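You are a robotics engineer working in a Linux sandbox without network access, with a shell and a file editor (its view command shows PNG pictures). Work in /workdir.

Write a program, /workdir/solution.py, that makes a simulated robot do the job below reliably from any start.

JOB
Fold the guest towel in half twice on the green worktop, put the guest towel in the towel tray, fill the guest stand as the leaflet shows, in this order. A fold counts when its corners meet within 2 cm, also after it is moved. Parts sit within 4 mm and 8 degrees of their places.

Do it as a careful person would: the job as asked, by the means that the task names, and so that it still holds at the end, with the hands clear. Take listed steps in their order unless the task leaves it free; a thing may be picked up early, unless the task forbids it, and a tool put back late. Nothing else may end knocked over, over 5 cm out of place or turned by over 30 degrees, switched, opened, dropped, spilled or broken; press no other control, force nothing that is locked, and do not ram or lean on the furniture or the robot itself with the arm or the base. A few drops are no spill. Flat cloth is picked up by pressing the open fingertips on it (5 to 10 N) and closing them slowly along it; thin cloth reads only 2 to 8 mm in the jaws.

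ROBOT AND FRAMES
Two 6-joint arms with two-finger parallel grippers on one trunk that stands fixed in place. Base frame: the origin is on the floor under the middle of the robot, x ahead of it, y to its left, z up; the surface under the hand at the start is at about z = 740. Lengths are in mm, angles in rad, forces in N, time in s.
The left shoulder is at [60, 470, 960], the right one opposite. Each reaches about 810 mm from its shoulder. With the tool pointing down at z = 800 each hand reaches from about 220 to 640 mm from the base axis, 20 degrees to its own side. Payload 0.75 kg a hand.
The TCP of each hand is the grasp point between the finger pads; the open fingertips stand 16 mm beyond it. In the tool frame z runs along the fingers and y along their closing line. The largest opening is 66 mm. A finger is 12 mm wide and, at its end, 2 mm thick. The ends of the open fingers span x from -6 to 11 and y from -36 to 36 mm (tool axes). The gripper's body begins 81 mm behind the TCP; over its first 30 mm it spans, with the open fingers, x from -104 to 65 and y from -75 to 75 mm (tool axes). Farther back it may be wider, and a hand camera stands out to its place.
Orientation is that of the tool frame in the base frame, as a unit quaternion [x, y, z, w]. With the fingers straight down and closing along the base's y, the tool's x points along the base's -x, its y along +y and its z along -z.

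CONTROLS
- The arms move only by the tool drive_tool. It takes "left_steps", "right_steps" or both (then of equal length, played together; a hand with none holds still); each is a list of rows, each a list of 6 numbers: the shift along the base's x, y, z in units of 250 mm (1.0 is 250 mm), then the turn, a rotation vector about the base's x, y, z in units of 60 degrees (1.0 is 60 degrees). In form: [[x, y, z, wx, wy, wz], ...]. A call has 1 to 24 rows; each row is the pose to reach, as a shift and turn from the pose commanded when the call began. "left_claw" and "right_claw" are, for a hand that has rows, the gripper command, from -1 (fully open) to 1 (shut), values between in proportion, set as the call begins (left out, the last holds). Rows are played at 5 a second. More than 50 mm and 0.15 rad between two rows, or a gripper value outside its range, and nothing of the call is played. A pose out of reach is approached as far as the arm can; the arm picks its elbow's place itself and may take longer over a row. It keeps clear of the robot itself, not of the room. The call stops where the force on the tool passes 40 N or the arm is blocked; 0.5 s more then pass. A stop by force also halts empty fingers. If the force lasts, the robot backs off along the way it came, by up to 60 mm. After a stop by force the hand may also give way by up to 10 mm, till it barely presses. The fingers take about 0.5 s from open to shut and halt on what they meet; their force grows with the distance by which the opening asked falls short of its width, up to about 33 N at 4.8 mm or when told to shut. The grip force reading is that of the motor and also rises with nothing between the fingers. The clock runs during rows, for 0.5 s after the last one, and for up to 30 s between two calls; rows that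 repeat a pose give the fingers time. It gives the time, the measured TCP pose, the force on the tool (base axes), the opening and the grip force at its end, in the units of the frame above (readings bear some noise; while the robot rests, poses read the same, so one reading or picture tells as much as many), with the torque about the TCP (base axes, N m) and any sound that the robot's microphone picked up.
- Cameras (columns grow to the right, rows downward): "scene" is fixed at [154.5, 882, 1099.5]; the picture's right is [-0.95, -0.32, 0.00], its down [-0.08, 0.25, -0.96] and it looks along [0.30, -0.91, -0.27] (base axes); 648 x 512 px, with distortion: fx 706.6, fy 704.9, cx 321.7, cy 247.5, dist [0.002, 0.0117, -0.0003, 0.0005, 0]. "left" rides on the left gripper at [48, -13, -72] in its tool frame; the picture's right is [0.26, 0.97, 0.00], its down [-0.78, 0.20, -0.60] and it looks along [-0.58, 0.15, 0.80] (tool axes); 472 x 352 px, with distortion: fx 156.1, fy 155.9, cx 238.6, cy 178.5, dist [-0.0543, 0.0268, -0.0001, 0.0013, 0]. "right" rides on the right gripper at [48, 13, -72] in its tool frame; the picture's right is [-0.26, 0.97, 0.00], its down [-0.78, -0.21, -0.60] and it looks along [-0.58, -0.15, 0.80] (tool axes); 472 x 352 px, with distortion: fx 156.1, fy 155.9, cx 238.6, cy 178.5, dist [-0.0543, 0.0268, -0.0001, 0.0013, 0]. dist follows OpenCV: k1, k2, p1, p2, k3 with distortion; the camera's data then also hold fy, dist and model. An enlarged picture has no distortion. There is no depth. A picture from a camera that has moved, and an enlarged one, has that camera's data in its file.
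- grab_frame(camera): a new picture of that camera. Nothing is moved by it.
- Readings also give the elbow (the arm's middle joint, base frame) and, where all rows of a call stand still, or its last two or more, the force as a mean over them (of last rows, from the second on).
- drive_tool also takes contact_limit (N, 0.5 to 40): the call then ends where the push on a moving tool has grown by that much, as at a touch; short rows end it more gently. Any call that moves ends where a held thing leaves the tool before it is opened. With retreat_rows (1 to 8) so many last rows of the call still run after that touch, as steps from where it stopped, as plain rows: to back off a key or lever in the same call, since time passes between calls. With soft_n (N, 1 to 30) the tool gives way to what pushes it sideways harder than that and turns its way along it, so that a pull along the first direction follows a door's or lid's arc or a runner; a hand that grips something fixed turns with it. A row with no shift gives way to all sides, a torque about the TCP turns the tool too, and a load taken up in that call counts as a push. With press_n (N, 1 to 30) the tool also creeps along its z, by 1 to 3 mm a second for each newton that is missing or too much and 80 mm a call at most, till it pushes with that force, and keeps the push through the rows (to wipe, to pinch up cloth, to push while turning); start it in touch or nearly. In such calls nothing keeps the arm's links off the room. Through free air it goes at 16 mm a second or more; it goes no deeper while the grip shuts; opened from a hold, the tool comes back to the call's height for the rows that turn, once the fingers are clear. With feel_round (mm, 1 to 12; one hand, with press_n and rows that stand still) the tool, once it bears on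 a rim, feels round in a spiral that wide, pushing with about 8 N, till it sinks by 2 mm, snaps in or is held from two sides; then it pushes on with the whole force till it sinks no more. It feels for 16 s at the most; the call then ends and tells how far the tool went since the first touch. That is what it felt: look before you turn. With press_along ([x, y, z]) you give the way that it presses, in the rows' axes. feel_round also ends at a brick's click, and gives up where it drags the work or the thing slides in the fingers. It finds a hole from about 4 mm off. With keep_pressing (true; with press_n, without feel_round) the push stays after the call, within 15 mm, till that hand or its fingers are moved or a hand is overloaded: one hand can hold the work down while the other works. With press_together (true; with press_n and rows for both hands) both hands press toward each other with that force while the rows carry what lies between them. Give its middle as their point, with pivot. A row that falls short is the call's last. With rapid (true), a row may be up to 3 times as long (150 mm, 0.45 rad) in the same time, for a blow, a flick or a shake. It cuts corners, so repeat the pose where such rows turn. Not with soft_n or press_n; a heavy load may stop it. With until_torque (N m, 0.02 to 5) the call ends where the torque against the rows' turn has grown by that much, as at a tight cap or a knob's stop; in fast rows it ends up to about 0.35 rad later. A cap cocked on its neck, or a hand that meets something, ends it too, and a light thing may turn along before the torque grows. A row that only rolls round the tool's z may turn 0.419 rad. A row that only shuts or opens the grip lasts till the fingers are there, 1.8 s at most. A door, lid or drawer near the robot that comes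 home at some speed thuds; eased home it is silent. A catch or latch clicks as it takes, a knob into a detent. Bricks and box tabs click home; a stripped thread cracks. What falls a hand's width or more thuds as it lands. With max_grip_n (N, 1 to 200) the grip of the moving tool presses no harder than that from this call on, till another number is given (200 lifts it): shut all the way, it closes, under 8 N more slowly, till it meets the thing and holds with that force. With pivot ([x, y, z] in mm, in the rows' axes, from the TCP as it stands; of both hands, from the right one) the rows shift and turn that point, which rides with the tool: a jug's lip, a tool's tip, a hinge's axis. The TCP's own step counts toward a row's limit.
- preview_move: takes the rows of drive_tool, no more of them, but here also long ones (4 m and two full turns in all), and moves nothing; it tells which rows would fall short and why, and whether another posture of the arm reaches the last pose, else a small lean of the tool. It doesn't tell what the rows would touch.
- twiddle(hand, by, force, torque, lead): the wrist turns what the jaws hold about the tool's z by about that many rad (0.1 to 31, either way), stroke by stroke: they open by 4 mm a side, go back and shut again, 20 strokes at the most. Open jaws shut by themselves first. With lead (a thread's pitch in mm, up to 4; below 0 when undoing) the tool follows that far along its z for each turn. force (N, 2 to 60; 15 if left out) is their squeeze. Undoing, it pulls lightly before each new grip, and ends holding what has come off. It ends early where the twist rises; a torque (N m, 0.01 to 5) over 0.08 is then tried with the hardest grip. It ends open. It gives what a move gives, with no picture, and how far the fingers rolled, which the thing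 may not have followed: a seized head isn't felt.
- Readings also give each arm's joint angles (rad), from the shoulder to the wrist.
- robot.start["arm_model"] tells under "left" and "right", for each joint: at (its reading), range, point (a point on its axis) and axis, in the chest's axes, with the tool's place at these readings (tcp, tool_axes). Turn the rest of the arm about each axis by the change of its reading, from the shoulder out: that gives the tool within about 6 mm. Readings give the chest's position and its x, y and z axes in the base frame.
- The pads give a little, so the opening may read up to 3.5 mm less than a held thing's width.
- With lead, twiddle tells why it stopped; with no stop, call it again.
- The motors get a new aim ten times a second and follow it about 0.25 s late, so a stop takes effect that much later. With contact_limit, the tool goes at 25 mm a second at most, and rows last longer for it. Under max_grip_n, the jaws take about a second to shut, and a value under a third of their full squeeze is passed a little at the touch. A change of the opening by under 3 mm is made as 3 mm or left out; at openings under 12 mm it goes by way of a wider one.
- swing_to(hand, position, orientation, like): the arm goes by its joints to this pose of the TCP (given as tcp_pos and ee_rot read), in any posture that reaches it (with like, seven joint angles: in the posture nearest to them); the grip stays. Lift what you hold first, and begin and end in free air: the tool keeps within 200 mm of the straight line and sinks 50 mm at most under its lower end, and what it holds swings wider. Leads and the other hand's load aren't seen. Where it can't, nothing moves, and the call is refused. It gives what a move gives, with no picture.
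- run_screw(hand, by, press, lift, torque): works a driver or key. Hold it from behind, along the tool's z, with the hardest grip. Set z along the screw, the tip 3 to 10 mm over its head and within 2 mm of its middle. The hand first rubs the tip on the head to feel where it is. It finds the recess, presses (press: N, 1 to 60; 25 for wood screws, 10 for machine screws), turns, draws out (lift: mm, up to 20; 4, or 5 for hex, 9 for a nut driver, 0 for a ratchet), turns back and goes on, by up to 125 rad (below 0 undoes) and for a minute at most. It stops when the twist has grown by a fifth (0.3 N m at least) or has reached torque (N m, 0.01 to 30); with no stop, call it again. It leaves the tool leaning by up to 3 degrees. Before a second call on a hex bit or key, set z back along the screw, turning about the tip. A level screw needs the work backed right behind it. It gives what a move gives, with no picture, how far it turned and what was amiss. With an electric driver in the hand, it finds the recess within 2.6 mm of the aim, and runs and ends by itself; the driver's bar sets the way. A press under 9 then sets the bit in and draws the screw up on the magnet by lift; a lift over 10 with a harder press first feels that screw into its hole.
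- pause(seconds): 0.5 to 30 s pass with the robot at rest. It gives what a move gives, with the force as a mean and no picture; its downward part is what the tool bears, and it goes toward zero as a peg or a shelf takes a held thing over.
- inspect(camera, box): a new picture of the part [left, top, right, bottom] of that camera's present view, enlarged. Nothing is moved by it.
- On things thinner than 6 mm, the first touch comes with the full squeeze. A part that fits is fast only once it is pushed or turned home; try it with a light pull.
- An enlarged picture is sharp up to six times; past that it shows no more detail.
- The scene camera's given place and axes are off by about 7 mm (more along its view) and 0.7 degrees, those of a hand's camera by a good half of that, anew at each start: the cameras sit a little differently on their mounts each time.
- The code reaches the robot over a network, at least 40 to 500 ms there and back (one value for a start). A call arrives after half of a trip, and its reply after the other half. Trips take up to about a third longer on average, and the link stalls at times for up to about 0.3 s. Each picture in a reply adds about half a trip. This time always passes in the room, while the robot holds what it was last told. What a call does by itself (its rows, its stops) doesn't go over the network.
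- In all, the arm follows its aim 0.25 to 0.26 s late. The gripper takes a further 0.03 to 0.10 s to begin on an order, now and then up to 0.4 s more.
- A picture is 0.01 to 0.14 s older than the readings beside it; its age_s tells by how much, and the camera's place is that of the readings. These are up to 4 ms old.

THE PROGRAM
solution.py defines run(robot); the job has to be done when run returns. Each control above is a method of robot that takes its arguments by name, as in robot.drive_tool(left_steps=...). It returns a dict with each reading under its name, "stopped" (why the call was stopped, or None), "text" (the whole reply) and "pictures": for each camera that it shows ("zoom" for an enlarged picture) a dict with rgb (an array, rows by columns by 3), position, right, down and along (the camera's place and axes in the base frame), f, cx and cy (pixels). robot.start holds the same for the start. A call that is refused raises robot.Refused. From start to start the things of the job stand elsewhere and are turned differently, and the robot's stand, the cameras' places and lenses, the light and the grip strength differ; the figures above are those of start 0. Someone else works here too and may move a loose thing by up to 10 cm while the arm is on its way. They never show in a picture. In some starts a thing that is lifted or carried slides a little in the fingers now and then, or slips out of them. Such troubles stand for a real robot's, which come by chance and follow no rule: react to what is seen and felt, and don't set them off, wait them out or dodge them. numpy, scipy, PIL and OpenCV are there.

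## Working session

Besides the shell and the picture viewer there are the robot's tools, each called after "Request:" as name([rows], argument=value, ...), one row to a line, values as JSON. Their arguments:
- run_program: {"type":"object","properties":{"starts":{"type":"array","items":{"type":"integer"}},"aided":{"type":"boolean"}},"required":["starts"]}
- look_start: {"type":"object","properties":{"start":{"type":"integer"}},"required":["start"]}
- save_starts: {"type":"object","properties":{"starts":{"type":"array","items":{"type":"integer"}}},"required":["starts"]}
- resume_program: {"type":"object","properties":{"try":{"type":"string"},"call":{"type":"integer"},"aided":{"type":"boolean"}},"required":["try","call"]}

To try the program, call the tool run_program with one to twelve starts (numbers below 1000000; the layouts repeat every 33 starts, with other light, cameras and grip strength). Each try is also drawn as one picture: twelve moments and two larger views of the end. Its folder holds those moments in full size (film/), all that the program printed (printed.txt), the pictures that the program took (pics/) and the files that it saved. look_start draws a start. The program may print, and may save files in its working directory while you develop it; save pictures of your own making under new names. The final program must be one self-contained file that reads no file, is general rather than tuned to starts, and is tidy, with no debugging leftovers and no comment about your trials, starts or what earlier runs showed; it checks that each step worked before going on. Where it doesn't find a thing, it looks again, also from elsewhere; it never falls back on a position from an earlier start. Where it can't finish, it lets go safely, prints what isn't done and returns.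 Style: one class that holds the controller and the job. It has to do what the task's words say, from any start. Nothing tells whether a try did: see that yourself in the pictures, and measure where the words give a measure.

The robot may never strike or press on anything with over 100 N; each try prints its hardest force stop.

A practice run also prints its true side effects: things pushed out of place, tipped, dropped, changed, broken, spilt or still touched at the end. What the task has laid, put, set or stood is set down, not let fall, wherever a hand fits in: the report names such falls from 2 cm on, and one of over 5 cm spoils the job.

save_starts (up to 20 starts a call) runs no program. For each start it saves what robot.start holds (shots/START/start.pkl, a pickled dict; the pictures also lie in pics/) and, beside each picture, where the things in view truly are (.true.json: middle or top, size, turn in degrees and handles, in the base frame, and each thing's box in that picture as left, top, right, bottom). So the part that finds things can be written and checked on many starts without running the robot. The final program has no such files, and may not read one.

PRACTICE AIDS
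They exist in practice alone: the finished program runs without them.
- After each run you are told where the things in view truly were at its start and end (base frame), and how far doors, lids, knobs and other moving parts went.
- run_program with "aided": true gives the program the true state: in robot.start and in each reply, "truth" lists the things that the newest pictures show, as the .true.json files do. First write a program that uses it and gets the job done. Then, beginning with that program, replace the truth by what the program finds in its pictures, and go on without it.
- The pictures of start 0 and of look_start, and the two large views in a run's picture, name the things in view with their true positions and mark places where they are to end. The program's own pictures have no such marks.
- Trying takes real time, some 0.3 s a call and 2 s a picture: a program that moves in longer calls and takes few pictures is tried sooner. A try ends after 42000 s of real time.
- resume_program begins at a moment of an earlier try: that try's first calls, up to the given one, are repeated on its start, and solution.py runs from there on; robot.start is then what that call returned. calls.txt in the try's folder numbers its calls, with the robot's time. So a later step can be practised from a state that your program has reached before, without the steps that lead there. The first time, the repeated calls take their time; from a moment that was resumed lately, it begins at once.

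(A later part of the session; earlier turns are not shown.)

```bash
cd /workdir/dev; for f in build.sh h.py tl.py p1.py ps.py ed.py o.sh u.py; do echo "=== $f"; cat $f; done
```

```text
=== build.sh
#!/bin/bash
# build.sh experiment.py [replay upto]
cd /workdir; cat src/[0-8]*.py > dev/job.py
( cat src/[0-8]*.py; echo; echo; cat dev/tl.py dev/$1; echo "
def run(robot):
    import sys; sys.path.insert(0,'/workdir/dev'); import h
    h.harness(robot,exp,${2:+'$2'}${2:+,}$3)" ) > solution.py
python3 -c "import ast;ast.parse(open('/workdir/solution.py').read())"
=== h.py
"""dev harness: logging proxy, replay and truth helpers"""
import pickle, time, glob, os, numpy as np, cv2, traceback
np.set_printoptions(suppress=True,precision=1,linewidth=220)
def strip(r):
    r=dict(r); r['pictures']={c:dict({k:v for k,v in p.items() if k!='rgb'},png=cv2.imencode('.png',p['rgb'])[1]) for c,p in r.get('pictures',{}).items()}
    return r
def unstrip(r):
    r=dict(r); r['pictures']={c:(dict(p,rgb=cv2.imdecode(p['png'],1)) if 'png' in p else p) for c,p in r.get('pictures',{}).items()}
    return r
class EndOfLog(BaseException): pass
def rundir(n):
    a,_,b=str(n).partition('_')
    return glob.glob(f'/workdir/runs/{int(a):03d}_start{b or chr(42)}')[0]
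class Proxy:
    def __init__(s,robot,replay=None,upto=None):
        s.live=robot; s.log=[]; s.old=[]; s.t0=time.time(); s.state=None
        s.Refused=robot.Refused if robot is not None else RuntimeError
        if replay:
            st,log=pickle.load(open(rundir(replay)+'/log.pkl','rb')); s.start=unstrip(st); s.old=log[:upto]
        else: s.start=robot.start
        s.last=s.state=s.start; s.truths={}; s.note(s.start)
    def note(s,r):
        for t in r.get('truth',[]): s.truths.setdefault(t['name'],{}).update(t)
    def __getattr__(s,name):
        def f(**k):
            n=len(s.log)
            if n<len(s.old):
                if s.old[n][0]!=name: print('REPLAY DIVERGED at',n+1,s.old[n][0],name); raise EndOfLog
                r=unstrip(s.old[n][2]); k=s.old[n][1]
            elif s.live is None: raise EndOfLog
            else: r=getattr(s.live,name)(**k)
            if 'clock' in r: s.state=r
            s.last=r; s.note(r)
            s.log.append((name,k,strip(r),None,{a:b for a,b in s.state.items() if a not in('pictures','truth','text')}))
            if 'out of reach' in r.get('text',''): print('  SHORT',n+1,r['left_joint angles'][4:6],r['right_joint angles'][4:6],[t[:150] for t in r['text'].split('\n') if 'out of reach' in t])
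            if r.get('stopped'): print('  STOP',n+1,r['stopped'][:150])
            return r
        return f
    def save(s): pickle.dump((strip(s.start),s.log),open('log.pkl','wb'))
    def tag(s): return '[%d t%.0f r%.0f]'%(len(s.log),s.state['clock'],time.time()-s.t0)
    def corners(s): return np.array(s.truths['guest towel']['own_corners'])
    def tw(s,tag=''):
        t=s.truths['guest towel']; print(s.tag(),tag,'towel',np.array(t['own_corners']).astype(int).tolist(),t['lies_open'],{k:v for k,v in t.items() if k not in('own_corners','lies_open','name','corners','centre','top_z','box')} or '')
        return s.corners()
    def szoom(s,P,r=250):
        p=s.start['pictures']['scene']; q=np.array([p['right'],p['down'],p['along']])@(np.array(P)-p['position']); u=q[:2]/q[2]*p['f']+[p['cx'],p['cy']]; w=r*p['f']/q[2]
        b=np.clip([u[0]-w*1.26,u[1]-w,u[0]+w*1.26,u[1]+w],0,[648,512,648,512])
        return s.inspect(camera='scene',box=[int(v) for v in b])
def harness(robot,fn,replay=None,upto=None):
    import sys,io
    x=Proxy(robot,replay,upto); out=sys.stdout; sys.stdout=open('out.txt','w',buffering=1)
    try: fn(x)
    except Exception: traceback.print_exc(file=sys.stdout)
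    finally:
        print(x.tag(),'end'); sys.stdout=out; x.save()

NAME={'stand':'guest stand','tray':'towel tray','soap':'wrapped guest soap','tumbler':'guest tumbler'}
def frame(j):
    """function mapping true positions into the program's frame"""
    A=[];B=[]
    for n,t in j.things.items():
        tt=j.robot.truths.get(NAME.get(n,n))
        if t.known and tt: A.append(j.estimate[t.slots[:2]]); B.append(tt.get('centre',tt.get('top'))[:2])
    A=np.array(A);B=np.array(B); k=np.linalg.norm(A-B-np.median(A-B,0),axis=1)<10; A=A[k];B=B[k]
    a=A-A.mean(0); b=B-B.mean(0); th=np.arctan2((b[:,0]*a[:,1]-b[:,1]*a[:,0]).sum(),(a*b).sum())
    R=cv2.Rodrigues(np.array([0,0,th]))[0]
    return lambda P:(np.array(P,float)-np.r_[B.mean(0),0])@R.T+np.r_[A.mean(0),0]
=== tl.py
def truth(x,name):
    import h as H
    return x.truths.get(H.NAME.get(name,name),{})
def C(j): return j.F(j.robot.corners())
def intool(j,h,r=90):
    return {k:((c-j.pose(h)[0])@j.pose(h)[1]).round(0).tolist() for k,c in enumerate(C(j)) if length(c-j.pose(h)[0])<r}
def snap(j,tag,P=(380,-150,850),r=260,cams=()):
    x=j.robot; x.szoom(np.array(P),r)
    for c in cams: x.grab_frame(camera=c)
    print(x.tag(),tag,C(j).round(0).astype(int).tolist(),'L',j.pose('left')[0].round(0),j.width('left'),'R',j.pose('right')[0].round(0),j.width('right'))
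def begin(x):
    import h as H
    j=Job(x); x.job=j; j.calibrate_fingers(); j.survey(); j.F=H.frame(j); return j
def variant():
    import os
    f='/workdir/dev/var.txt'; v=open(f).read().split()
    if os.getcwd().startswith('/workdir/runs'): open(f,'w').write(' '.join(v[1:]+v[:1]))
    print('variant',v[0]); return eval('dict(%s)'%v[0])
=== p1.py
def exp(x):
    j=begin(x); print(x.tag(),[n for n,t in j.things.items() if not t.known])
    tr=j.transfer; fh=j.fit_held
    def transfer(t,p):
        print(x.tag(),t.name,{k:(np.round(v,2).tolist() if not isinstance(v,(str,Bag)) else v) for k,v in vars(p).items() if k not in('start','goal')},p.goal.pos if hasattr(p,'goal') else '')
        tr(t,p); T=truth(x,t.name); print('   true',T.get('centre'),T.get('foot_top_z'),T.get('tilt'))
    def fit(v,h):
        fh(v,h); print('   held',(h.debug[0]*[1,1,1,57,1]).round(1),h.debug[1],'%.2f %.2f'%h.debug[2:4],j.width(v.camera))
    j.transfer=transfer; j.fit_held=fit
    for n in PARTS:
        for k in range(2):
            try: j.seat_part(j.things[n]); break
            except Trouble as e:
                print(x.tag(),'TROUBLE',e)
                if j.held: return
                for h in HANDS: j.stay([h],2,grip=66); j.move(h,at(j.pose(h)[0],max(880,j.pose(h)[0][2])))
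                if not j.things[n].known: j.survey()
    j.rest(*HANDS)
=== ps.py
import sys,glob,re
for f in sorted(glob.glob(f'/workdir/runs/{int(sys.argv[1]):03d}_start*/out.txt')):
    print('==',f.split('/')[-2]); line=''
    for l in open(f):
        l=re.sub(r' +',' ',l.strip()).replace('[ ','[').replace(' ]',']').replace('. ',' ').replace('.]',']')
        m=re.match(r"\[(\d+) t(\d+).*?\] (\w+) ?(\w*) \{'merit': ([-\w.]+)(?:, 'hand': '(\w).*'tilt': ([\d.]+))?",l)
        if m: print(line); line=f"{m[1]} t{m[2]} {m[3][:4]}{m[4][:1]} {m[6]} m{m[5][:4]} t{m[7]}"
        elif l.startswith('held'):
            v=[float(a) for a in re.findall(r'-?[\d.]+',l)]
            if max(map(abs,v[:3]))>2 or abs(v[3])>4 or v[7]<.35: line+=f' HELD{v[:4]}{v[7]}'
        elif l.startswith('true'):
            if not l.endswith('] 0') and not l.endswith('] 0.0'): line+=' '+l
            else: line+=' z'+re.findall(r'\d+',l)[-3 if not l.endswith('.0') else -4]
        elif l.startswith('put True') and max(abs(float(a)) for a in re.findall(r'-?[\d.]+',l))<1.5: pass
        else: line+=' '+l.replace('hover ','h').replace('sunk ','s').replace('pressed ','p')[:140]
    print(line)
=== ed.py
import os
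os.chdir('/workdir/src')
def sub(p,*pairs):
    s=open(p).read()
    for a,b in pairs:
        assert a in s,(p,a[:60]); s=s.replace(a,b)
    open(p,'w').write(s)
def cut(p,a,b,new):
    s=open(p).read(); i=s.index(a); k=s.index(b,i) if b else len(s); open(p,'w').write(s[:i]+new+s[k:])
=== o.sh
#!/bin/bash
for f in /workdir/runs/$(printf %03d $1)_start${2:-*}/out.txt; do echo "== $f" | sed 's/.*runs.//'; sed 's/np.float64//g;s/np.int64//g;s/\.0\([],]\)/\1/g;s/, /,/g' $f | cut -c1-${W:-170} | awk '/SHORT/{n++; if(n>3) next} {print}' | tail -n ${N:-60}; done
=== u.py
import pickle, numpy as np, cv2, glob, json, sys
from scipy.spatial.transform import Rotation as Rot
from m import montage
np.set_printoptions(suppress=True,precision=2,linewidth=200)
def rundir(n):
    a,_,b=str(n).partition('_')
    return glob.glob(f'/workdir/runs/{int(a):03d}_start{b or chr(42)}')[0]
from h import unstrip, rundir
np.set_printoptions(precision=2)
def loadlog(n):
    st,log=pickle.load(open(rundir(n)+'/log.pkl','rb')); return unstrip(st),[(l[0],l[1],unstrip(l[2]),l[3],l[4]) for l in log]
def pics(n):
    st,log=loadlog(n); out=[]
    for i,l in enumerate(log):
        for c,p in l[2].get('pictures',{}).items():
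            out.append(dict(i=i+1,cam=l[1].get('camera',c),p=p,state=l[4],truth=l[2].get('truth')))
    return out
def truth0(s):
    T={}
    for c in ['scene','left','right']:
        for t in json.load(open(f'/workdir/shots/{s%33}/pics/000_{c}.true.json'))['things']:
            T.setdefault(t['name'],{}).update(t)
    return T
def proj(p,P,R=None,c=None):
    if R is None: R=np.array([p['right'],p['down'],p['along']]); c=p['position']
    q=(np.atleast_2d(P)-c)@R.T; z=np.maximum(q[:,2],1); x=q[:,0]/z; y=q[:,1]/z
    if 'dist' in p:
        k1,k2,p1,p2,k3=p['dist']; r=np.minimum(x*x+y*y,6); f=1+k1*r+k2*r*r+k3*r**3
        x,y=x*f+2*p1*x*y+p2*(r+2*x*x),y*f+p1*(r+2*y*y)+2*p2*x*y
    return np.c_[p['f']*x+p['cx'],p.get('fy',p['f'])*y+p['cy']]
def circ(c,r,z,n=40):
    a=np.linspace(0,2*np.pi,n); return np.c_[c[0]+r*np.cos(a),c[1]+r*np.sin(a),np.full(n,z)]
def rect(c,sz,yaw,z,n=8):
    a=np.radians(yaw); M=np.array([[np.cos(a),np.sin(a)],[-np.sin(a),np.cos(a)]])
    k=np.array([[1,1],[1,-1],[-1,-1],[-1,1],[1,1]])*np.array(sz[:2])/2
    k=np.vstack([np.linspace(k[i],k[i+1],n) for i in range(4)])
    return np.c_[k@M+np.array(c[:2]),np.full(len(k),z)]
def wires(T):
    W=[]
    for n,t in T.items():
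        if n in('guest towel','leaflet'): continue
        if n=='green worktop': W.append(rect(t['top'],t['size'],t['yaw'],740,40)); continue
        if n=='towel tray':
            W.append(rect(t.get('top',t.get('centre')),[210,270],t['yaw'],765)); continue
        if n in('guest stand','wrapped guest soap'): W.append(rect(t['centre'],t['size'],t['yaw'],t['foot_top_z'][1]))
        else: W.append(circ(t['centre'],t['size'][0]/2,t['foot_top_z'][1]))
    return W
def draw(im,p,W,col=(255,0,255),R=None,c=None,s=1):
    for w in W: cv2.polylines(im,[np.round(np.clip((proj(p,w,R,c)+.5)*s-.5,-3000,3000)*8).astype(np.int32)],False,col,1,cv2.LINE_AA,3)
    return im
def show(ims,cols,h,labels=None,name='a'):
    cv2.imwrite(f'/workdir/view/{name}.png',montage([np.ascontiguousarray(i[...,::-1]) for i in ims],cols,h,labels))

def film(run,sel=None,cols=5,h=300,mark=True,name='a'):
    ims=[];lab=[]
    for r in ([run] if isinstance(run,(str,int)) else run):
      for k,q in enumerate(pics(r)):
        if sel is not None and not (sel(q) if callable(sel) else q['i'] in sel): continue
        im=q['p']['rgb'].copy(); t=[t for t in q['truth'] or [] if t['name']=='guest towel']
        if t and mark:
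            for k,uv in enumerate(proj(q['p'],np.array(t[0]['own_corners']))):
                if np.abs(uv).max()<2000: cv2.circle(im,tuple(uv.astype(int)),3,(0,255,255),1); cv2.putText(im,str(k),tuple(uv.astype(int)+4),0,0.6,(0,255,255),2)
        ims.append(im); lab.append(f"{r}:{q['i']}")
    show(ims,cols,h,lab,name)
```

```bash
cd /workdir/dev; for f in t7.py t13.py; do echo "=== $f"; cat $f; done; ls src_v1
```

```text
=== t7.py
def front(x):
    j=begin(x); Hp=np.array([380,-130,0.])
    go(j,{'left':[([300,250,1020],)]},pace=45)
    for k in range(3):
        mid=j.F(x.truths['guest towel']['centre']); c=C(j); p=c[2]+unit(at(mid-c[2],0))*(45+10*k)
        if pinch(j,'right',p,j.outward('right',p),56,up=90): break
    go(j,{'right':[(at(mid,1000),),(at(Hp,1200),),(at(Hp,1340),)]},hold=2)
    swap(j,'left',Hp,depth=27)
    A=j.pose('left')[0]; P=j.pose('right')[0]; D=length(A-P); print('dist',D)
    L=np.array([340,70,1030.]); u=heading(-np.pi/2); n=np.array([1.,0,0])
    Ls=[A+(L-A)*f for f in(.25,.5,.75,1)]; Rs=[l+(u*np.sin(a)+UP*np.cos(a))*(D+e) for l,a,e in zip(Ls,(.4,.8,1.2,1.57),(-12,-12,-5,8))]
    j.follow({'left':[level(j,'left',l,t) for l,t in zip(Ls,(1.3,1.1,.9,.7))],'right':[(r,lean(j,'right',r,None,.4)) for r in Rs]},hold=3)
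    snap(j,'diag',(420,-170,920)); R=Rs[-1]; RR=j.pose('right')[1]
    path=[(-40,-45),(0,-100),(70,-165),(160,-200)]
    j.follow({'left':[level(j,'left',L+n*a+UP*b,.6) for a,b in path],'right':[(R+n*a+UP*b,RR) for a,b in path]},hold=2,pace=20)
    snap(j,'crown',(420,-170,800))
    p=j.pose('right')[0]; j.move('right',p-u*25-UP*35,hold=1)
    j.stay(['right'],1,grip=66); p=j.pose('right')[0]
    j.move('right',p+[0,-30,70]); j.move('right',[340,-140,980],rot=tool_axes(0.1,0),hold=2)
    j.cs=see(j,'right','crown')
    return j
def exp(x):
    j=front(x); A=j.pose('left')[0]
    cs=[k for k in j.cs if k.who is not None and length(k.tip-A)<330]
    if not cs: return
    k=cs[0]; print(k.err,k.parts,k.runs)
    for n in range(3):
        if pinch(j,'right',k.tip+k.inward*38,bearing(k.inward),zoom=True): break
    L=np.array([330,0,1200.]); B=j.pose('right')[0]
    j.follow({'left':[level(j,'left',[430,40,960],.7),(L,lean(j,'left',L,-.8))],'right':[(np.array([340,-140,930.]),tool_axes(.3,0)),(L+[0,-235,0],lean(j,'right',L+[0,-235,0],.8))]},hold=4)
    snap(j,'edge',(330,-120,980),280,cams=['left','right'])
=== t13.py
def front(x):
    j=begin(x); Hp=np.array([380,-130,0.])
    go(j,{'left':[([300,250,1020],)]},pace=45)
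    for k in range(3):
        mid=j.F(x.truths['guest towel']['centre']); c=C(j); p=c[2]+unit(at(mid-c[2],0))*(45+10*k)
        if pinch(j,'right',p,j.outward('right',p),56,up=90): break
    go(j,{'right':[(at(mid,1000),),(at(Hp,1200),),(at(Hp,1340),)]},hold=2)
    swap(j,'left',Hp,depth=27)
    A=j.pose('left')[0]; P=j.pose('right')[0]; D=length(A-P); print('dist',D)
    L=np.array([340,70,1030.]); u=heading(-np.pi/2); n=np.array([1.,0,0])
    Ls=[A+(L-A)*f for f in(.25,.5,.75,1)]; Rs=[l+(u*np.sin(a)+UP*np.cos(a))*(D+e) for l,a,e in zip(Ls,(.4,.8,1.2,1.57),(-12,-12,-5,8))]
    j.follow({'left':[level(j,'left',l,t) for l,t in zip(Ls,(1.3,1.1,.9,.7))],'right':[(r,lean(j,'right',r,None,.4)) for r in Rs]},hold=3)
    snap(j,'diag',(420,-170,920)); R=Rs[-1]; RR=j.pose('right')[1]
    path=[(-40,-45),(0,-100),(70,-165),(160,-200)]
    j.follow({'left':[level(j,'left',L+n*a+UP*b,.6) for a,b in path],'right':[(R+n*a+UP*b,RR) for a,b in path]},hold=2,pace=20)
    snap(j,'crown',(420,-170,800))
    p=j.pose('right')[0]; j.move('right',p-u*25-UP*35,hold=1)
    j.stay(['right'],1,grip=66); p=j.pose('right')[0]
    j.move('right',p+[0,-30,70]); j.move('right',[340,-140,980],rot=tool_axes(0.1,0),hold=2)
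    j.cs=see(j,'right','crown')
    return j
def upto_edge(x):
    j=front(x); A=j.pose('left')[0]
    cs=[k for k in j.cs if k.who is not None and length(k.tip-A)<330]
    if not cs: return
    k=cs[0]; print(k.err,k.parts,k.runs)
    for n in range(3):
        if pinch(j,'right',k.tip+k.inward*38,bearing(k.inward),zoom=True): break
    L=np.array([330,0,1200.]); B=j.pose('right')[0]
    j.follow({'left':[level(j,'left',[430,40,960],.7),(L,lean(j,'left',L,-.8))],'right':[(np.array([340,-140,930.]),tool_axes(.3,0)),(L+[0,-235,0],lean(j,'right',L+[0,-235,0],.8))]},hold=4)
    snap(j,'edge',(330,-120,980),280,cams=['left','right'])
    return j
def variant():
    import os
    f='/workdir/dev/var.txt'; v=open(f).read().split()
    if os.getcwd().startswith('/workdir/runs'): open(f,'w').write(' '.join(v[1:]+v[:1]))
    print('variant',v[0]); return eval('dict(%s)'%v[0])

def hem_pose(j,h,tip,th,roll=0.,tilt=.3,free=True):
    """fingers closing along heading th, fingertips' middle at tip"""
    n=heading(th); o=heading(j.outward(h,tip))
    for roll in np.arange(roll,-.4,-.05):
        for k in np.arange(0,1.2,.03):
            R=turn(np.cross(n,UP)*roll)@tool_axes(th-SIDES[h]*np.pi/2,tilt+(0 if free else min(k,.7-tilt)))
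            if free: R=turn(np.cross(o,UP)*k)@R
            p=tip-TIP*R[:,2]
            if j.stretch(h,p+UP*(0 if free else 30),R)<ARM_REACH: break
        else: print('unreachable',h,tip)
        if length((p-200*R[:,2])[:2])>205: break
    return p,R
def grip_hem(j,pts,th,opening=36,gap=5,roll=.1,force=7,tilt=.35):
    x=j.robot; n=heading(th); G={}
    for h,E in pts.items():
        p,R=hem_pose(j,h,at(E,TABLE)+n*(opening/2*np.cos(roll)-gap)+UP*opening/2*np.sin(roll),th,roll,tilt,False); G[h]=(p+UP*6*abs(R[2,0]),R)
    up=lambda d:{h:(p+UP*d,R) for h,(p,R) in G.items()}
    j.follow({h:[hem_pose(j,h,p+UP*100,th),(p+UP*35,R),(p+UP*18,R)] for h,(p,R) in G.items()},grip=dict.fromkeys(G,opening),hold=1); j.settle(up(18),1.5)
    rel=lambda:[((j.pose(h)[0]-G[h][0])@turn(UP*th)).round(1).tolist() for h in G]
    j.follow({h:[g] for h,g in up(6).items()},hold=1,pace=5)
    opt=dict(press_n=force,press_along=[0,0,-1]); j.stay(list(G),7,**opt); a=rel()
    for h in G: x.inspect(camera=h,box=[120,60,356,236])
    j.stay(list(G),2,grip=0,**opt); b=rel()
    j.follow({h:[(p+UP*40+n*8,R)] for h,(p,R) in G.items()},hold=1,pace=15)
    for h in G: x.inspect(camera=h,box=[120,60,356,236])
    print(x.tag(),'grip',a,b,[j.width(h) for h in G],[intool(j,h) for h in G])
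def carry(j,stages,span,**k):
    """stages: (middle of the fingertips, heading, roll)"""
    return j.follow({h:[hem_pose(j,h,m+heading(th+np.pi/2)*s*span/2,th,roll) for m,th,roll in stages] for h,s in SIDES.items()},**k)

def corner(j,h,guess,z=CLOTH,within=60):
    v=j.study(j.picture(h)); o=j.towel_outline(v,z); cs=[k for k in j.flat_corners(o) if length((k.tip-guess)[:2])<within] if o else []
    c=C(j)
    print('   ',h,[(k.tip[:2].round(0).tolist(),round(k.flaw,1),[int(r) for r in k.runs],(c[length(c-k.tip).argmin()]-k.tip).round(0).tolist()) for k in cs])
    return cs[0].tip if cs else guess
def zlay(j,B,th,Lf,W,inset,depth,tag,past=0):
    x=j.robot; n=heading(th); u=np.cross(UP,n); Lh=Lf-depth; half=Lf/2; span=W-2*inset; B=at(B,TABLE); P=lambda s,z,r=0:(B+n*s+UP*z,th,r)
    a,b=[j.pose(h)[0] for h in HANDS]; m=(a+b)/2; th0=bearing(a-b)-np.pi/2
    if m[2]<900: carry(j,[(at(m+heading(th0)*half*.5,TABLE+Lh*.55),th0,0),(at(m+heading(th0)*half*.5,TABLE+Lh+10),th0,0)],span,pace=30)
    carry(j,[P(-40,Lh+20)],span,hold=5,pace=25); snap(j,tag+'hang',B+UP*150,250,cams=['right'])
    carry(j,[P(45,Lh-18),P(half+45,Lh-half-12)],span,hold=1,pace=20)
    carry(j,[P(half*.8,half*.6,.1),P(depth+55,65,.3)],span,hold=2,pace=20); snap(j,tag+'back',B+n*80,200)
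    low=np.array([corner(j,h,B+u*s*W/2) for h,s in SIDES.items()])
    B=at(low.mean(0),TABLE); th=bearing(low[0]-low[1])-np.pi/2
    finish(j,B,th,span,depth-past,tag)
    return B,th
def finish(j,B,th,span,depth,tag,z=18,roll=.5):
    n=heading(th); P=lambda s,z,r=0:(B+n*s+UP*z,th,r)
    carry(j,[P(depth+25,z+20,roll),P(depth,z,roll)],span,hold=1,pace=12); snap(j,tag+'end',B+n*80,200,cams=HANDS)
    j.stay(HANDS,2,grip=44); snap(j,tag+'open',B+n*80,200,cams=HANDS)
    carry(j,[P(depth-15,z+12,roll),P(depth-25,z+50,roll),P(80,160,0)],span+10,hold=2,pace=20); snap(j,tag+'done',B+n*80,200)
def upto_grip2(x):
    j=upto_edge(x); Cc=np.array([425,-80,TABLE])
    B=np.array([300,-110,TABLE]); n=heading(0)
    both=lambda pts,**k: j.follow({h:[(p,lean(j,h,p,-.8*s)) for p in [B+[a,s*115,z+TIP] for a,z in pts]] for h,s in SIDES.items()},**k)
    both([(-15,395)],hold=4); both([(8,355),(200,170),(215,90),(200,35)],hold=1,pace=20); j.stay(HANDS,2,grip=44); both([(190,90),(40,210)],hold=1); snap(j,'dump',(400,-110,780),200,cams=HANDS)
    c=C(j); th=bearing(c[3]-c[2])-np.pi/2; u=heading(th+np.pi/2)
    grip_hem(j,{'left':c[3]-u*22,'right':c[2]+u*22},th)
    th=.6; B,th=zlay(j,Cc-heading(th)*100,th,400,280,22,24,'1')
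    n=heading(th); u=np.cross(UP,n)
    near=corner(j,'left',B+u*140,CLOTH+3); far=corner(j,'left',B+u*140+n*200,CLOTH+3); corner(j,'right',B-u*140,CLOTH+3)
    e=unit(far-near); th=bearing(e)-np.pi/2; print('length',length(far-near))
    carry(j,[(at((near+far)/2,860),th,0)],190,pace=30)
    grip_hem(j,{'left':far-e*22,'right':near+e*22},th,opening=40,roll=.15,tilt=.4)
    return j

def rlay(j,B,th,Lf,W,inset,depth,tag,z=18,land=24,roll=0):
    """bottom edge at the far side"""
    x=j.robot; n=heading(th); u=np.cross(UP,n); Lh=Lf-depth; half=Lf/2; span=W-2*inset; B=at(B,TABLE); P=lambda s,z,r=0:(B-n*s+UP*z,th,r)
    a,b=[j.pose(h)[0] for h in HANDS]; m=(a+b)/2; th0=bearing(a-b)-np.pi/2
    if m[2]<900: carry(j,[(at(m+heading(th0)*half*.5,TABLE+Lh*.55),th0,0),(at(m+heading(th0)*half*.5,TABLE+Lh+20),th0,0)],span,pace=30)
    carry(j,[P(-40,Lh+25)],span,hold=5,pace=25); snap(j,tag+'hang',B+UP*150,250)
    carry(j,[P(45,Lh-18),P(half+45,Lh-half-12)],span,hold=1,pace=20); snap(j,tag+'fwd',B-n*80,200)
    carry(j,[P(half*.8,half*.6),P(depth+40,55)],span,hold=2,pace=20); snap(j,tag+'back',B-n*80,200)
    low=np.array([corner(j,h,B+u*s*W/2) for h,s in SIDES.items()])
    B=at(low.mean(0),TABLE); th=bearing(low[0]-low[1])-np.pi/2; n=heading(th)
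    carry(j,[P(land+20,z+15,roll),P(land,z,roll)],span,hold=1,pace=12); snap(j,tag+'end',B-n*80,200,cams=HANDS)
    j.stay(HANDS,2,grip=44); snap(j,tag+'open',B-n*80,200,cams=HANDS)
    carry(j,[P(land-15,z+12,roll),P(land-25,z+50,roll),P(60,160,0)],span+10,hold=2,pace=20); snap(j,tag+'done',B-n*80,200)
    return B,th
def upto_pack(x):
    j=upto_grip2(x)
    B,th=rlay(j,np.array([460,-100,0]),-.1,280,200,22,24,'2',z=24)
    for h in HANDS: x.inspect(camera=h,box=[60,0,412,262])
    j.B,j.th=B,th
    return j
def exp(x):
    j=upto_pack(x); V=variant(); h='right'
    n=heading(j.th); u=np.cross(UP,n)
    far=corner(j,h,j.B-u*100,755); near=corner(j,h,j.B-u*100-n*140,755); n=unit(far-near); u=np.cross(UP,n)
    j.follow({'left':[(np.array([300,230,920.]),tool_axes(-1.2,.6))]},pace=45)
    T,Rt=j.place_of(j.things['tray']); ax=Rt[:,1]*np.sign(Rt[0,1]); print('tray',T,ax)
    if V['side']=='open': E=(far+near)/2; inw=u; Lf=200; to=ax; yaw=-np.pi/2
    else: E=near+u*100; inw=n; Lf=140; to=np.cross(UP,ax); yaw=np.pi/2 if V.get('y',1)>0 else -np.pi/2
    if V['side']=='open': to=V.get('to',1)*ax
    def pose(tip,th,roll): 
        R=turn(np.cross(heading(th),UP)*roll)@tool_axes(th+yaw); 
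        for k in np.arange(0,1,.03):
            R2=turn(np.cross(heading(j.outward(h,tip)),UP)*k)@R
            if j.stretch(h,tip-TIP*R2[:,2],R2)<ARM_REACH: break
        return tip-TIP*R2[:,2],R2
    th=bearing(inw); op=V.get('op',50); roll=V.get('roll',.25)
    p,R=pose(at(E,TABLE)+inw*(op/2*np.cos(roll)-6)+UP*op/2*np.sin(roll),th,roll)
    j.follow({h:[(p+UP*100,R),(p+UP*30,R)]},grip={h:op},hold=1); j.settle({h:(p+UP*30,R)},1.5); j.move(h,p+UP*8,rot=R,pace=8,hold=1)
    opt=dict(press_n=7,press_along=[0,0,-1]); j.stay([h],7,**opt); a=j.pose(h)[0]-p; x.grab_frame(camera=h)
    j.stay([h],2,grip=0,**opt); print('grip',a,j.pose(h)[0]-p,j.width(h)); x.grab_frame(camera=h)
    Lh=Lf-30; E=at(E,TABLE)
    j.follow({h:[pose(E+inw*30+UP*50,th,roll),pose(E+inw*Lf*.4+UP*Lh*.7,th,0),pose(E+inw*Lf*.6+UP*(Lh+55),th,0)]},hold=2,pace=20); snap(j,'lift',E+UP*80,200,cams=HANDS)
    th2=th+wrap(bearing(to)-th); B=T+to*Lf/2+UP*4
    j.follow({h:[pose(B+to*15+UP*(Lh+50),th2,0)]},hold=4,pace=25); snap(j,'over',T+UP*80,220)
    j.follow({h:[pose(B+to*15+UP*(Lh+8),th2,0),pose(B-to*50+UP*(Lh-22),th2,roll),pose(B-to*Lh*.8+UP*Lh*.35,th2,roll),pose(B-to*(Lf-25)+UP*22,th2,roll)]},hold=2,pace=15); snap(j,'down',T,200,cams=[h])
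    j.stay([h],2,grip=op); snap(j,'open',T,200,cams=[h]); p,R=j.pose(h)
    j.follow({h:[(p-to*8+UP*25,R),(p-to*15+UP*60,R),pose(T+UP*200,th2,0)]},hold=2,pace=20); snap(j,'done',T,200,cams=[h])
00_head.py
10_motion.py
20_vision.py
30_survey.py
40_cloth_vision.py
```

```bash
cd /workdir; ls runs | tr '\n' ' '; ls runs/021_start14 | head -20; grep -l "def swap" -r dev runs/*/*.py 2>/dev/null | head
```

```text
003_start10 004_start19 005_start19 006_start0 006_start13 006_start24 007_start25 007_start31 007_start8 008_start0 008_start10 008_start13 008_start18 008_start2 008_start21 008_start26 008_start28 008_start3 008_start30 008_start32 008_start7 009_start0 009_start10 009_start26 009_start3 010_start2 010_start26 010_start3 010_start30 011_start14 011_start15 011_start23 011_start4 012_start12 012_start14 012_start15 012_start4 013_start12 013_start14 013_start15 013_start4 014_start12 014_start14 014_start15 014_start17 014_start23 014_start4 015_start12 015_start14 015_start15 015_start23 015_start4 016_start14 017_start14 018_start14 019_start14 020_start14 021_start14 022_start14 023_start14 024_start14 025_start14 026_start14 026_start18 026_start5 027_start5 028_start10 028_start14 028_start24 028_start5 calls.txt
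film
film.png
log.pkl
out.txt
pics
printed.txt
seen.pkl
solution.py
runs/012_start12/solution.py
runs/012_start14/solution.py
runs/012_start15/solution.py
runs/012_start4/solution.py
runs/013_start12/solution.py
runs/013_start14/solution.py
runs/013_start15/solution.py
runs/013_start4/solution.py
runs/014_start12/solution.py
runs/014_start14/solution.py
```

```bash
cd /workdir; awk '/^def truth|^def C\(|^def go|^def lean|^def level|^def pinch|^def swap|^def see/{p=1} p{print} /^def front/{exit}' runs/024_start14/solution.py | head -120; for f in runs/021_start14/out.txt runs/024_start14/out.txt; do cut -c1-220 $f | head -70; done
```

```text
def lean(j,h,p,yaw=None,mn=0):
    o=j.outward(h,p); yaw=o if yaw is None else yaw
    t=j.least_tilt(h,p,yaw,o)
    return tool_axes(yaw,max(mn,1.2 if t is None else t),o)
def C(j): return j.F(j.robot.corners())
def intool(j,h,r=90):
    return {k:((c-j.pose(h)[0])@j.pose(h)[1]).round(0).tolist() for k,c in enumerate(C(j)) if length(c-j.pose(h)[0])<r}
def pinch(j,h,p,yaw,opening=44,zoom=False,force=7,up=50):
    x=j.robot; p=at(p,TABLE)
    t=j.least_tilt(h,p+UP*40,yaw)
    if t is None: t=j.least_tilt(h,p+UP*40,yaw,yaw+np.pi); t=-t
    R=tool_axes(yaw,t)
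    tcp=p-TIP*R[:,2]+UP*6*np.sin(abs(t))
    j.follow({h:[(tcp+UP*110,lean(j,h,tcp+UP*110,yaw,t)),(tcp+UP*35,R)]},grip={h:opening}); 
    j.move(h,tcp+UP*14,rot=R,hold=1); j.settle({h:(tcp+UP*14,R)},1.5); 
    rel=lambda:(j.pose(h)[0]-tcp)@turn(UP*yaw)
    j.move(h,tcp+UP*4,rot=R,hold=1,pace=5)
    opt=dict(press_n=force,press_along=[0,0,-1]); j.stay([h],7,**opt); a=rel()
    if zoom: x.inspect(camera=h,box=[120,60,356,236])
    j.stay([h],2,grip=0,**opt); b=rel()
    j.move(h,tcp+UP*up,rot=R,hold=1,pace=15); 
    if zoom: x.inspect(camera=h,box=[120,60,356,236])
    print(x.tag(),h,'pinch tilt %.2f'%t,a,b,'w',j.width(h),intool(j,h))
    return j.width(h)>0.8
def first(j):
    x=j.robot
    for k in range(3):
        c=C(j); b=unit(at(unit(c[1]-c[2])+unit(c[3]-c[2])*2,0)); p=c[2]+b*27; o=j.outward('right',p)
        yaw=o+wrap(bearing(b)+np.pi/2-o,np.pi)
        if j.least_tilt('right',at(p,800),yaw,most=0.6) is None: yaw=o+np.clip(yaw-o,-.6,.6); p=p+b*5
        if pinch(j,'right',p,yaw): return yaw
def go(j,goals,mn=0,**k):
    """goals: hand -> list of (pos, yaw or None[, tilt])"""
    return j.follow({h:[(np.array(g[0],float),lean(j,h,np.array(g[0],float),g[1] if len(g)>1 else None,g[2] if len(g)>2 else mn)) for g in gs] for h,gs in goals.items()},**k)
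def snap(j,tag,P=(380,-150,850),r=260,cams=()):
    x=j.robot; x.szoom(np.array(P),r)
    for c in cams: x.grab_frame(camera=c)
    print(x.tag(),tag,C(j).round(0).astype(int).tolist(),'L',j.pose('left')[0].round(0),j.width('left'),'R',j.pose('right')[0].round(0),j.width('right'))
def begin(x):
    import h as H
    j=Job(x); j.survey(); j.F=H.frame(j); return j
OTHER={'left':'right','right':'left'}
FACE={'left':-np.pi/2,'right':np.pi/2}
def level(j,h,p,tilt=1.5): return (np.array(p,float),tool_axes(FACE[h],tilt))
def swap(j,h,Hp,tipz=960,depth=20):
    """h takes the lowest corner of what the other holds"""
    x=j.robot; g=OTHER[h]; o=FACE[h]; R=tool_axes(o,1.5); side=np.array([1.,0,0])
    j.follow({h:[level(j,h,at(Hp-heading(o)*200+side*20,tipz+60),0.7),level(j,h,at(Hp-heading(o)*200+side*20,tipz+30))]},hold=3,grip={h:66},pace=40); x.grab_frame(camera=h)
    c=C(j); tip=c[c[:,2].argmin()]; P=j.pose(g)[0]; print(x.tag(),'hang',(c-P).round(0).tolist(),'w',j.width(g),j.state[g+'_gripper_force'])
    j.move(g,P+UP*(tipz-tip[2]),hold=5); x.grab_frame(camera=h)
    c=C(j); tip=c[c[:,2].argmin()]
    j.move(h,tip-heading(o)*100-side*50+UP*30,rot=R,hold=2); x.grab_frame(camera=h)
    c=C(j); tip=c[c[:,2].argmin()]; goal=tip+UP*depth+heading(o)*8
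    j.move(h,goal-heading(o)*60,rot=R,hold=1); j.settle({h:(goal-heading(o)*60,R)},2.5); x.grab_frame(camera=h)
    j.move(h,goal,rot=R,hold=1,pace=20); j.stay([h],1,grip=0); x.inspect(camera=h,box=[120,60,356,236])
    print(x.tag(),h,'took w',j.width(h),j.state[h+'_gripper_force'],intool(j,h))
    return j.width(h)>0.3
def hand_on(j,h,Hp):
    x=j.robot; g=OTHER[h]; o=FACE[h]; og=FACE[g]; zg=j.pose(g)[0][2]; zh=j.pose(h)[0][2]; m=(zg+zh)/2
    j.follow({h:[level(j,h,at(Hp-heading(o)*60,m),1.4),level(j,h,at(Hp-heading(o)*30,1290),1.4)],g:[level(j,g,at(Hp-heading(og)*60,m),1.2),level(j,g,at(Hp-heading(og)*70,1130),1.0)]},hold=1)
    j.stay([g],1,grip=66)
    j.follow({h:[level(j,h,at(Hp,1350),1.5)],g:[level(j,g,at(Hp-heading(og)*200,1080),1.0)]},hold=3)
def see(j,h,tag=''):
    x=j.robot; v=j.study(j.picture(h)); o=j.towel_outline(v); c=C(j); cs=j.flat_corners(o) if o else []
    for k in cs:
        d=length(c[:,:2]-k.tip[:2]); k.who=int(d.argmin()) if d.min()<12 and c[d.argmin(),2]<750 else None; k.err=k.tip-c[d.argmin()]
    print(x.tag(),tag,'z',c[:,2].astype(int),[(k.who,round(k.flaw,1)) for k in cs if k.flaw<12 or k.who is not None])
    x.seen=x.__dict__.get('seen',[])+[dict(i=len(x.log),o=o,cs=cs,c=c,pos=v.pos,rot=v.rot)]
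    import pickle; pickle.dump(x.seen,open('seen.pkl','wb')) if x.live is not None else 0
    return cs
def yaw_for(j,h,p,want,period=np.pi):
    o=j.outward(h,p); return o+wrap(want-o,period)
def lay(j,h,T,way,L=465,roll=0,end=120,extra=0):
    top=TABLE+L+25; o=j.outward(h,T)
    g=lambda p,t:(np.array(p,float),tool_axes(j.outward(h,p)+roll,t,j.outward(h,p)))
    def tl(p): return max(j.least_tilt(h,p,j.outward(h,p)) or 0,np.clip((p[2]-900)/300,0,1))
    P=j.pose(h)[0]
    pts=[at((P+T)/2,max(P[2],(top+P[2])/2+60)),at(T,top)]
    j.follow({h:[g(p,tl(p)) for p in pts]},hold=3)
    pts=[at(T+way*10,top-45),at(T+way*(L-end+extra)*.5,TABLE+(L+end)/2-10),at(T+way*(L-end*.55+extra),TABLE+end)]
    j.follow({h:[g(p,tl(p)) for p in pts]},hold=1,pace=25)
def front(x):
[27 t38 r7] right pinch tilt 0.04 [ 1.6 -0.3 14. ] [ 0.9  5.3 12.9] w 2.5 {2: [2.0, -59.0, 68.0]}
[32 t49 r7] hang [[10.0, -21.0, -441.0], [-26.0, 43.0, -396.0], [71.0, -10.0, -45.0], [60.0, -31.0, -170.0]] w 2.5 33.0
[42 t61 r7] left took w 2.3 33.4 {0: [21.0, -2.0, 21.0], 1: [-18.0, -33.0, -23.0]}
dist 424.7404798275673
[44 t66 r7] diag [[337, 70, 1011], [331, -49, 789], [327, -402, 963], [311, -265, 893]] L [ 344.   66. 1038.] 2.3 R [ 334. -364. 1036.] 2.5
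[46 t71 r7] crown [[488, 79, 802], [310, -50, 747], [473, -398, 754], [383, -262, 748]] L [494.  73. 828.] 2.3 R [ 496. -364.  824.] 2.5
[51 t79 r8] crown z [802 747 747 750] [(1, np.float64(2.6)), (None, np.float64(9.3))]
[ 0.8  0.4 -7. ] (np.float64(0.08866688073818961), np.float64(0.2752165362956121), np.float32(0.022073573), np.float64(2.5226197661192904)) [np.int64(120), np.int64(120)]
[59 t94 r8] right pinch tilt 0.00 [1.2 3.  3.2] [2.1 5.  3.3] w 3.0 {1: [40.0, 2.0, 20.0]}
[63 t99 r8] edge [[327, -3, 1177], [306, -250, 1186], [349, -251, 833], [344, 22, 867]] L [ 337.   -7. 1203.] 2.3 R [ 336. -228. 1209.] 3.0
[71 t120 r8] dump [[471, 18, 749], [469, -247, 749], [304, -245, 743], [345, 30, 745]] L [345.   3. 963.] 44.2 R [ 347. -222.  972.] 44.4
[83 t135 r8] grip [[1.3, -0.4, -1.0], [-0.1, 0.2, 1.4]] [[4.2, -2.3, -1.3], [0.8, 1.8, 1.8]] [3.9, 3.2] [{3: [18.0, -5.0, 6.0]}, {2: [17.0, 2.0, 5.0]}]
[87 t150 r8] 1hang [[240, -13, 775], [390, -247, 765], [390, -273, 1145], [225, -47, 1145]] L [ 240.  -54. 1160.] 3.7 R [ 378. -255. 1156.] 3.0
[90 t158 r8] 1back [[264, 0, 743], [423, -229, 744], [479, -213, 812], [326, 20, 807]] L [335.  10. 822.] 3.7 R [ 470. -200.  825.] 2.5
    left [([266.0, -1.0], np.float64(2.4), [120, 120], [-1.0, 1.0, 3.0])]
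    right [([421.0, -229.0], np.float64(4.7), [120, 88], [2.0, 1.0, 4.0])]
[96 t170 r66] 1end [[263, -1, 743], [423, -229, 744], [438, -220, 763], [279, 10, 757]] L [291.  -2. 774.] 3.7 R [ 424. -210.  773.] 2.5
[100 t173 r80] 1open [[263, -1, 743], [422, -230, 742], [430, -223, 753], [271, 1, 757]] L [291.  -1. 774.] 43.7 R [ 426. -213.  773.] 44.2
[102 t176 r94] 1done [[263, -1, 743], [419, -232, 744], [426, -225, 753], [266, -2, 749]] L [335.  33. 909.] 43.7 R [ 487. -174.  914.] 44.2
    left [([266.0, 1.0], np.float64(3.0), [120, 120], [-2.0, -2.0, 3.0])]
    left [([431.0, 114.0], np.float64(4.5), [120, 60], [-165.0, -117.0, 9.0])]
    right [([419.0, -231.0], np.float64(5.2), [120, 120], [-0.0, -1.0, 4.0])]
length 200.76448825831406
[116 t193 r139] grip [[3.4, 0.1, 11.6], [-0.9, 3.2, -1.8]] [[5.7, -0.3, 1.1], [-0.5, 5.8, -1.2]] [3.0, 9.0] [{}, {0: [19.0, 5.0, 1.0], 3: [17.0, 8.0, -5.0]}]
[120 t200 r166] 2hang [[293, -183, 1031], [302, -203, 770], [309, -211, 782], [294, -181, 1043]] L [ 294.    3. 1037.] 3.0 R [ 295. -162. 1038.] 5.5
[123 t206 r199] 2back [[409, -183, 813], [334, -203, 743], [362, -210, 743], [406, -180, 824]] L [411.   5. 820.] 3.0 R [ 409. -165.  822.] 5.3
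    left [([324.0, -13.0], np.float64(8.4), [114, 120], [10.0, -190.0, 3.0])]
    right []
[129 t210 r227] 2end [[356, -197, 768], [329, -201, 743], [357, -209, 743], [351, -195, 780]] L [341. -12. 778.] 3.0 R [ 352. -178.  778.] 5.3
[133 t214 r244] 2open [[342, -196, 755], [330, -201, 743], [357, -209, 743], [338, -197, 768]] L [342. -12. 778.] 43.9 R [ 352. -179.  777.] 44.4
[135 t218 r250] 2done [[343, -197, 751], [330, -201, 743], [357, -209, 743], [338, -197, 758]] L [403.  -6. 910.] 43.9 R [ 416. -176.  912.] 44.4
[137 t218 r251] end
[27 t38 r6] right pinch tilt 0.04 [ 1.6 -0.3 14. ] [ 0.9  5.3 12.9] w 2.5 {2: [2.0, -59.0, 68.0]}
[32 t49 r6] hang [[10.0, -21.0, -441.0], [-26.0, 43.0, -396.0], [71.0, -10.0, -45.0], [60.0, -31.0, -170.0]] w 2.5 33.0
[42 t61 r6] left took w 2.3 33.4 {0: [21.0, -2.0, 21.0], 1: [-18.0, -33.0, -23.0]}
dist 424.7404798275673
[44 t66 r7] diag [[337, 70, 1011], [331, -49, 789], [327, -402, 963], [311, -265, 893]] L [ 344.   66. 1038.] 2.3 R [ 334. -364. 1036.] 2.5
[46 t71 r7] crown [[488, 79, 802], [310, -50, 747], [473, -398, 754], [383, -262, 748]] L [494.  73. 828.] 2.3 R [ 496. -364.  824.] 2.5
[51 t79 r7] crown z [802 747 747 750] [(1, np.float64(2.6)), (None, np.float64(9.3))]
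[ 0.8  0.4 -7. ] (np.float64(0.08866688073818961), np.float64(0.2752165362956121), np.float32(0.022073573), np.float64(2.5226197661192904)) [np.int64(120), np.int64(120)]
[59 t94 r7] right pinch tilt 0.00 [1.2 3.  3.2] [2.1 5.  3.3] w 3.0 {1: [40.0, 2.0, 20.0]}
[63 t99 r7] edge [[327, -3, 1177], [306, -250, 1186], [349, -251, 833], [344, 22, 867]] L [ 337.   -7. 1203.] 2.3 R [ 336. -228. 1209.] 3.0
[71 t120 r7] dump [[471, 18, 749], [469, -247, 749], [304, -245, 743], [345, 30, 745]] L [345.   3. 963.] 44.2 R [ 347. -222.  972.] 44.4
[83 t135 r7] grip [[1.3, -0.4, -1.0], [-0.1, 0.2, 1.4]] [[4.2, -2.3, -1.3], [0.8, 1.8, 1.8]] [3.9, 3.2] [{3: [18.0, -5.0, 6.0]}, {2: [17.0, 2.0, 5.0]}]
[87 t150 r7] 1hang [[240, -13, 775], [390, -247, 765], [390, -273, 1145], [225, -47, 1145]] L [ 240.  -54. 1160.] 3.7 R [ 378. -255. 1156.] 3.0
[90 t158 r7] 1back [[264, 0, 743], [423, -229, 744], [479, -213, 812], [326, 20, 807]] L [335.  10. 822.] 3.7 R [ 470. -200.  825.] 2.5
    left [([266.0, -1.0], np.float64(2.4), [120, 120], [-1.0, 1.0, 3.0])]
    right [([421.0, -229.0], np.float64(4.7), [120, 88], [2.0, 1.0, 4.0])]
[96 t170 r8] 1end [[263, -1, 743], [423, -229, 744], [438, -220, 763], [279, 10, 757]] L [291.  -2. 774.] 3.7 R [ 424. -210.  773.] 2.5
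[100 t173 r8] 1open [[263, -1, 743], [422, -230, 742], [430, -223, 753], [271, 1, 757]] L [291.  -1. 774.] 43.7 R [ 426. -213.  773.] 44.2
[102 t176 r8] 1done [[263, -1, 743], [419, -232, 744], [426, -225, 753], [266, -2, 749]] L [335.  33. 909.] 43.7 R [ 487. -174.  914.] 44.2
    left [([266.0, 1.0], np.float64(3.0), [120, 120], [-2.0, -2.0, 3.0])]
    left [([431.0, 114.0], np.float64(4.5), [120, 60], [-165.0, -117.0, 9.0])]
    right [([419.0, -231.0], np.float64(5.2), [120, 120], [-0.0, -1.0, 4.0])]
length 200.76448825831406
[116 t193 r8] grip [[3.4, 0.1, 11.6], [-0.9, 3.2, -1.8]] [[5.7, -0.3, 1.1], [-0.5, 5.8, -1.2]] [3.0, 9.0] [{}, {0: [19.0, 5.0, 1.0], 3: [17.0, 8.0, -5.0]}]
[119 t209 r8] 2hang [[489, -207, 1029], [498, -231, 768], [505, -238, 780], [490, -205, 1039]] L [ 502.  -16. 1034.] 3.0 R [ 493. -187. 1038.] 5.5
[121 t213 r9] 2fwd [[259, -182, 861], [449, -234, 744], [442, -238, 753], [260, -180, 872]] L [281.   5. 864.] 3.0 R [ 264. -166.  868.] 5.5
[123 t216 r9] 2back [[381, -194, 798], [449, -234, 744], [442, -238, 753], [382, -192, 808]] L [404. -10. 810.] 3.0 R [ 386. -177.  806.] 5.5
    left [([505.0, -47.0], np.float64(10.3), [120, 68], [-56.0, -187.0, 4.0])]
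    right [([451.0, -235.0], np.float64(3.9), [120, 120], [-2.0, 2.0, 4.0])]
[129 t220 r9] 2end [[424, -231, 770], [465, -237, 744], [456, -240, 761], [424, -229, 780]] L [472. -50. 773.] 2.8 R [ 431. -213.  780.] 5.5
[133 t222 r9] 2open [[437, -227, 774], [462, -236, 744], [457, -239, 755], [447, -228, 784]] L [473. -49. 772.] 43.7 R [ 432. -213.  779.] 43.7
[135 t225 r9] 2done [[440, -230, 771], [463, -236, 744], [457, -240, 752], [463, -236, 763]] L [448. -42. 912.] 43.9 R [ 397. -210.  914.] 43.7
variant side='crease'
    right [([468.0, -236.0], np.float64(7.7), [120, 6], [-5.0, 0.0, 4.0])]
    right [([322.0, -213.0], np.float64(4.1), [120, 120], [118.0, -16.0, 31.0])]
tray [ 469.6 -382.8  740. ] [1.  0.1 0. ]
grip [ 0.2 -0.9 -1.4] [ 3.9 -0.6  0.3] 9.2
[153 t253 r76] lift [[418, -213, 807], [375, -176, 752], [394, -204, 766], [411, -209, 776]] L [300. 229. 939.] 43.9 R [ 418. -124.  911.] 8.3
[156 t259 r109] over [[536, -271, 810], [522, -326, 757], [522, -315, 766], [533, -284, 779]] L [300. 229. 939.] 43.9 R [ 462. -300.  921.] 8.3
  SHORT 157 [0.602, 0.527] [0.103, 0.965] ['right hand out of reach, approached as far as the arm can: row 6 (row 6: joint 6 at its end (1 is at the shoulder); short by 5.0 mm and 0.017 rad)']
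[159 t261 r123] down [[538, -299, 755], [537, -328, 748], [536, -322, 754], [538, -286, 747]] L [300. 229. 939.] 43.9 R [ 464. -334.  864.] 8.1
[162 t263 r133] open [[545, -302, 769], [540, -328, 747], [539, -322, 751], [544, -285, 749]] L [300. 229. 939.] 43.9 R [ 464. -334.  863.] 50.6
[165 t266 r140] done [[544, -301, 769], [542, -329, 747], [541, -323, 752], [545, -286, 751]] L [300. 229. 939.] 43.9 R [ 469. -383.  966.] 50.6
[165 t266 r140] end
```

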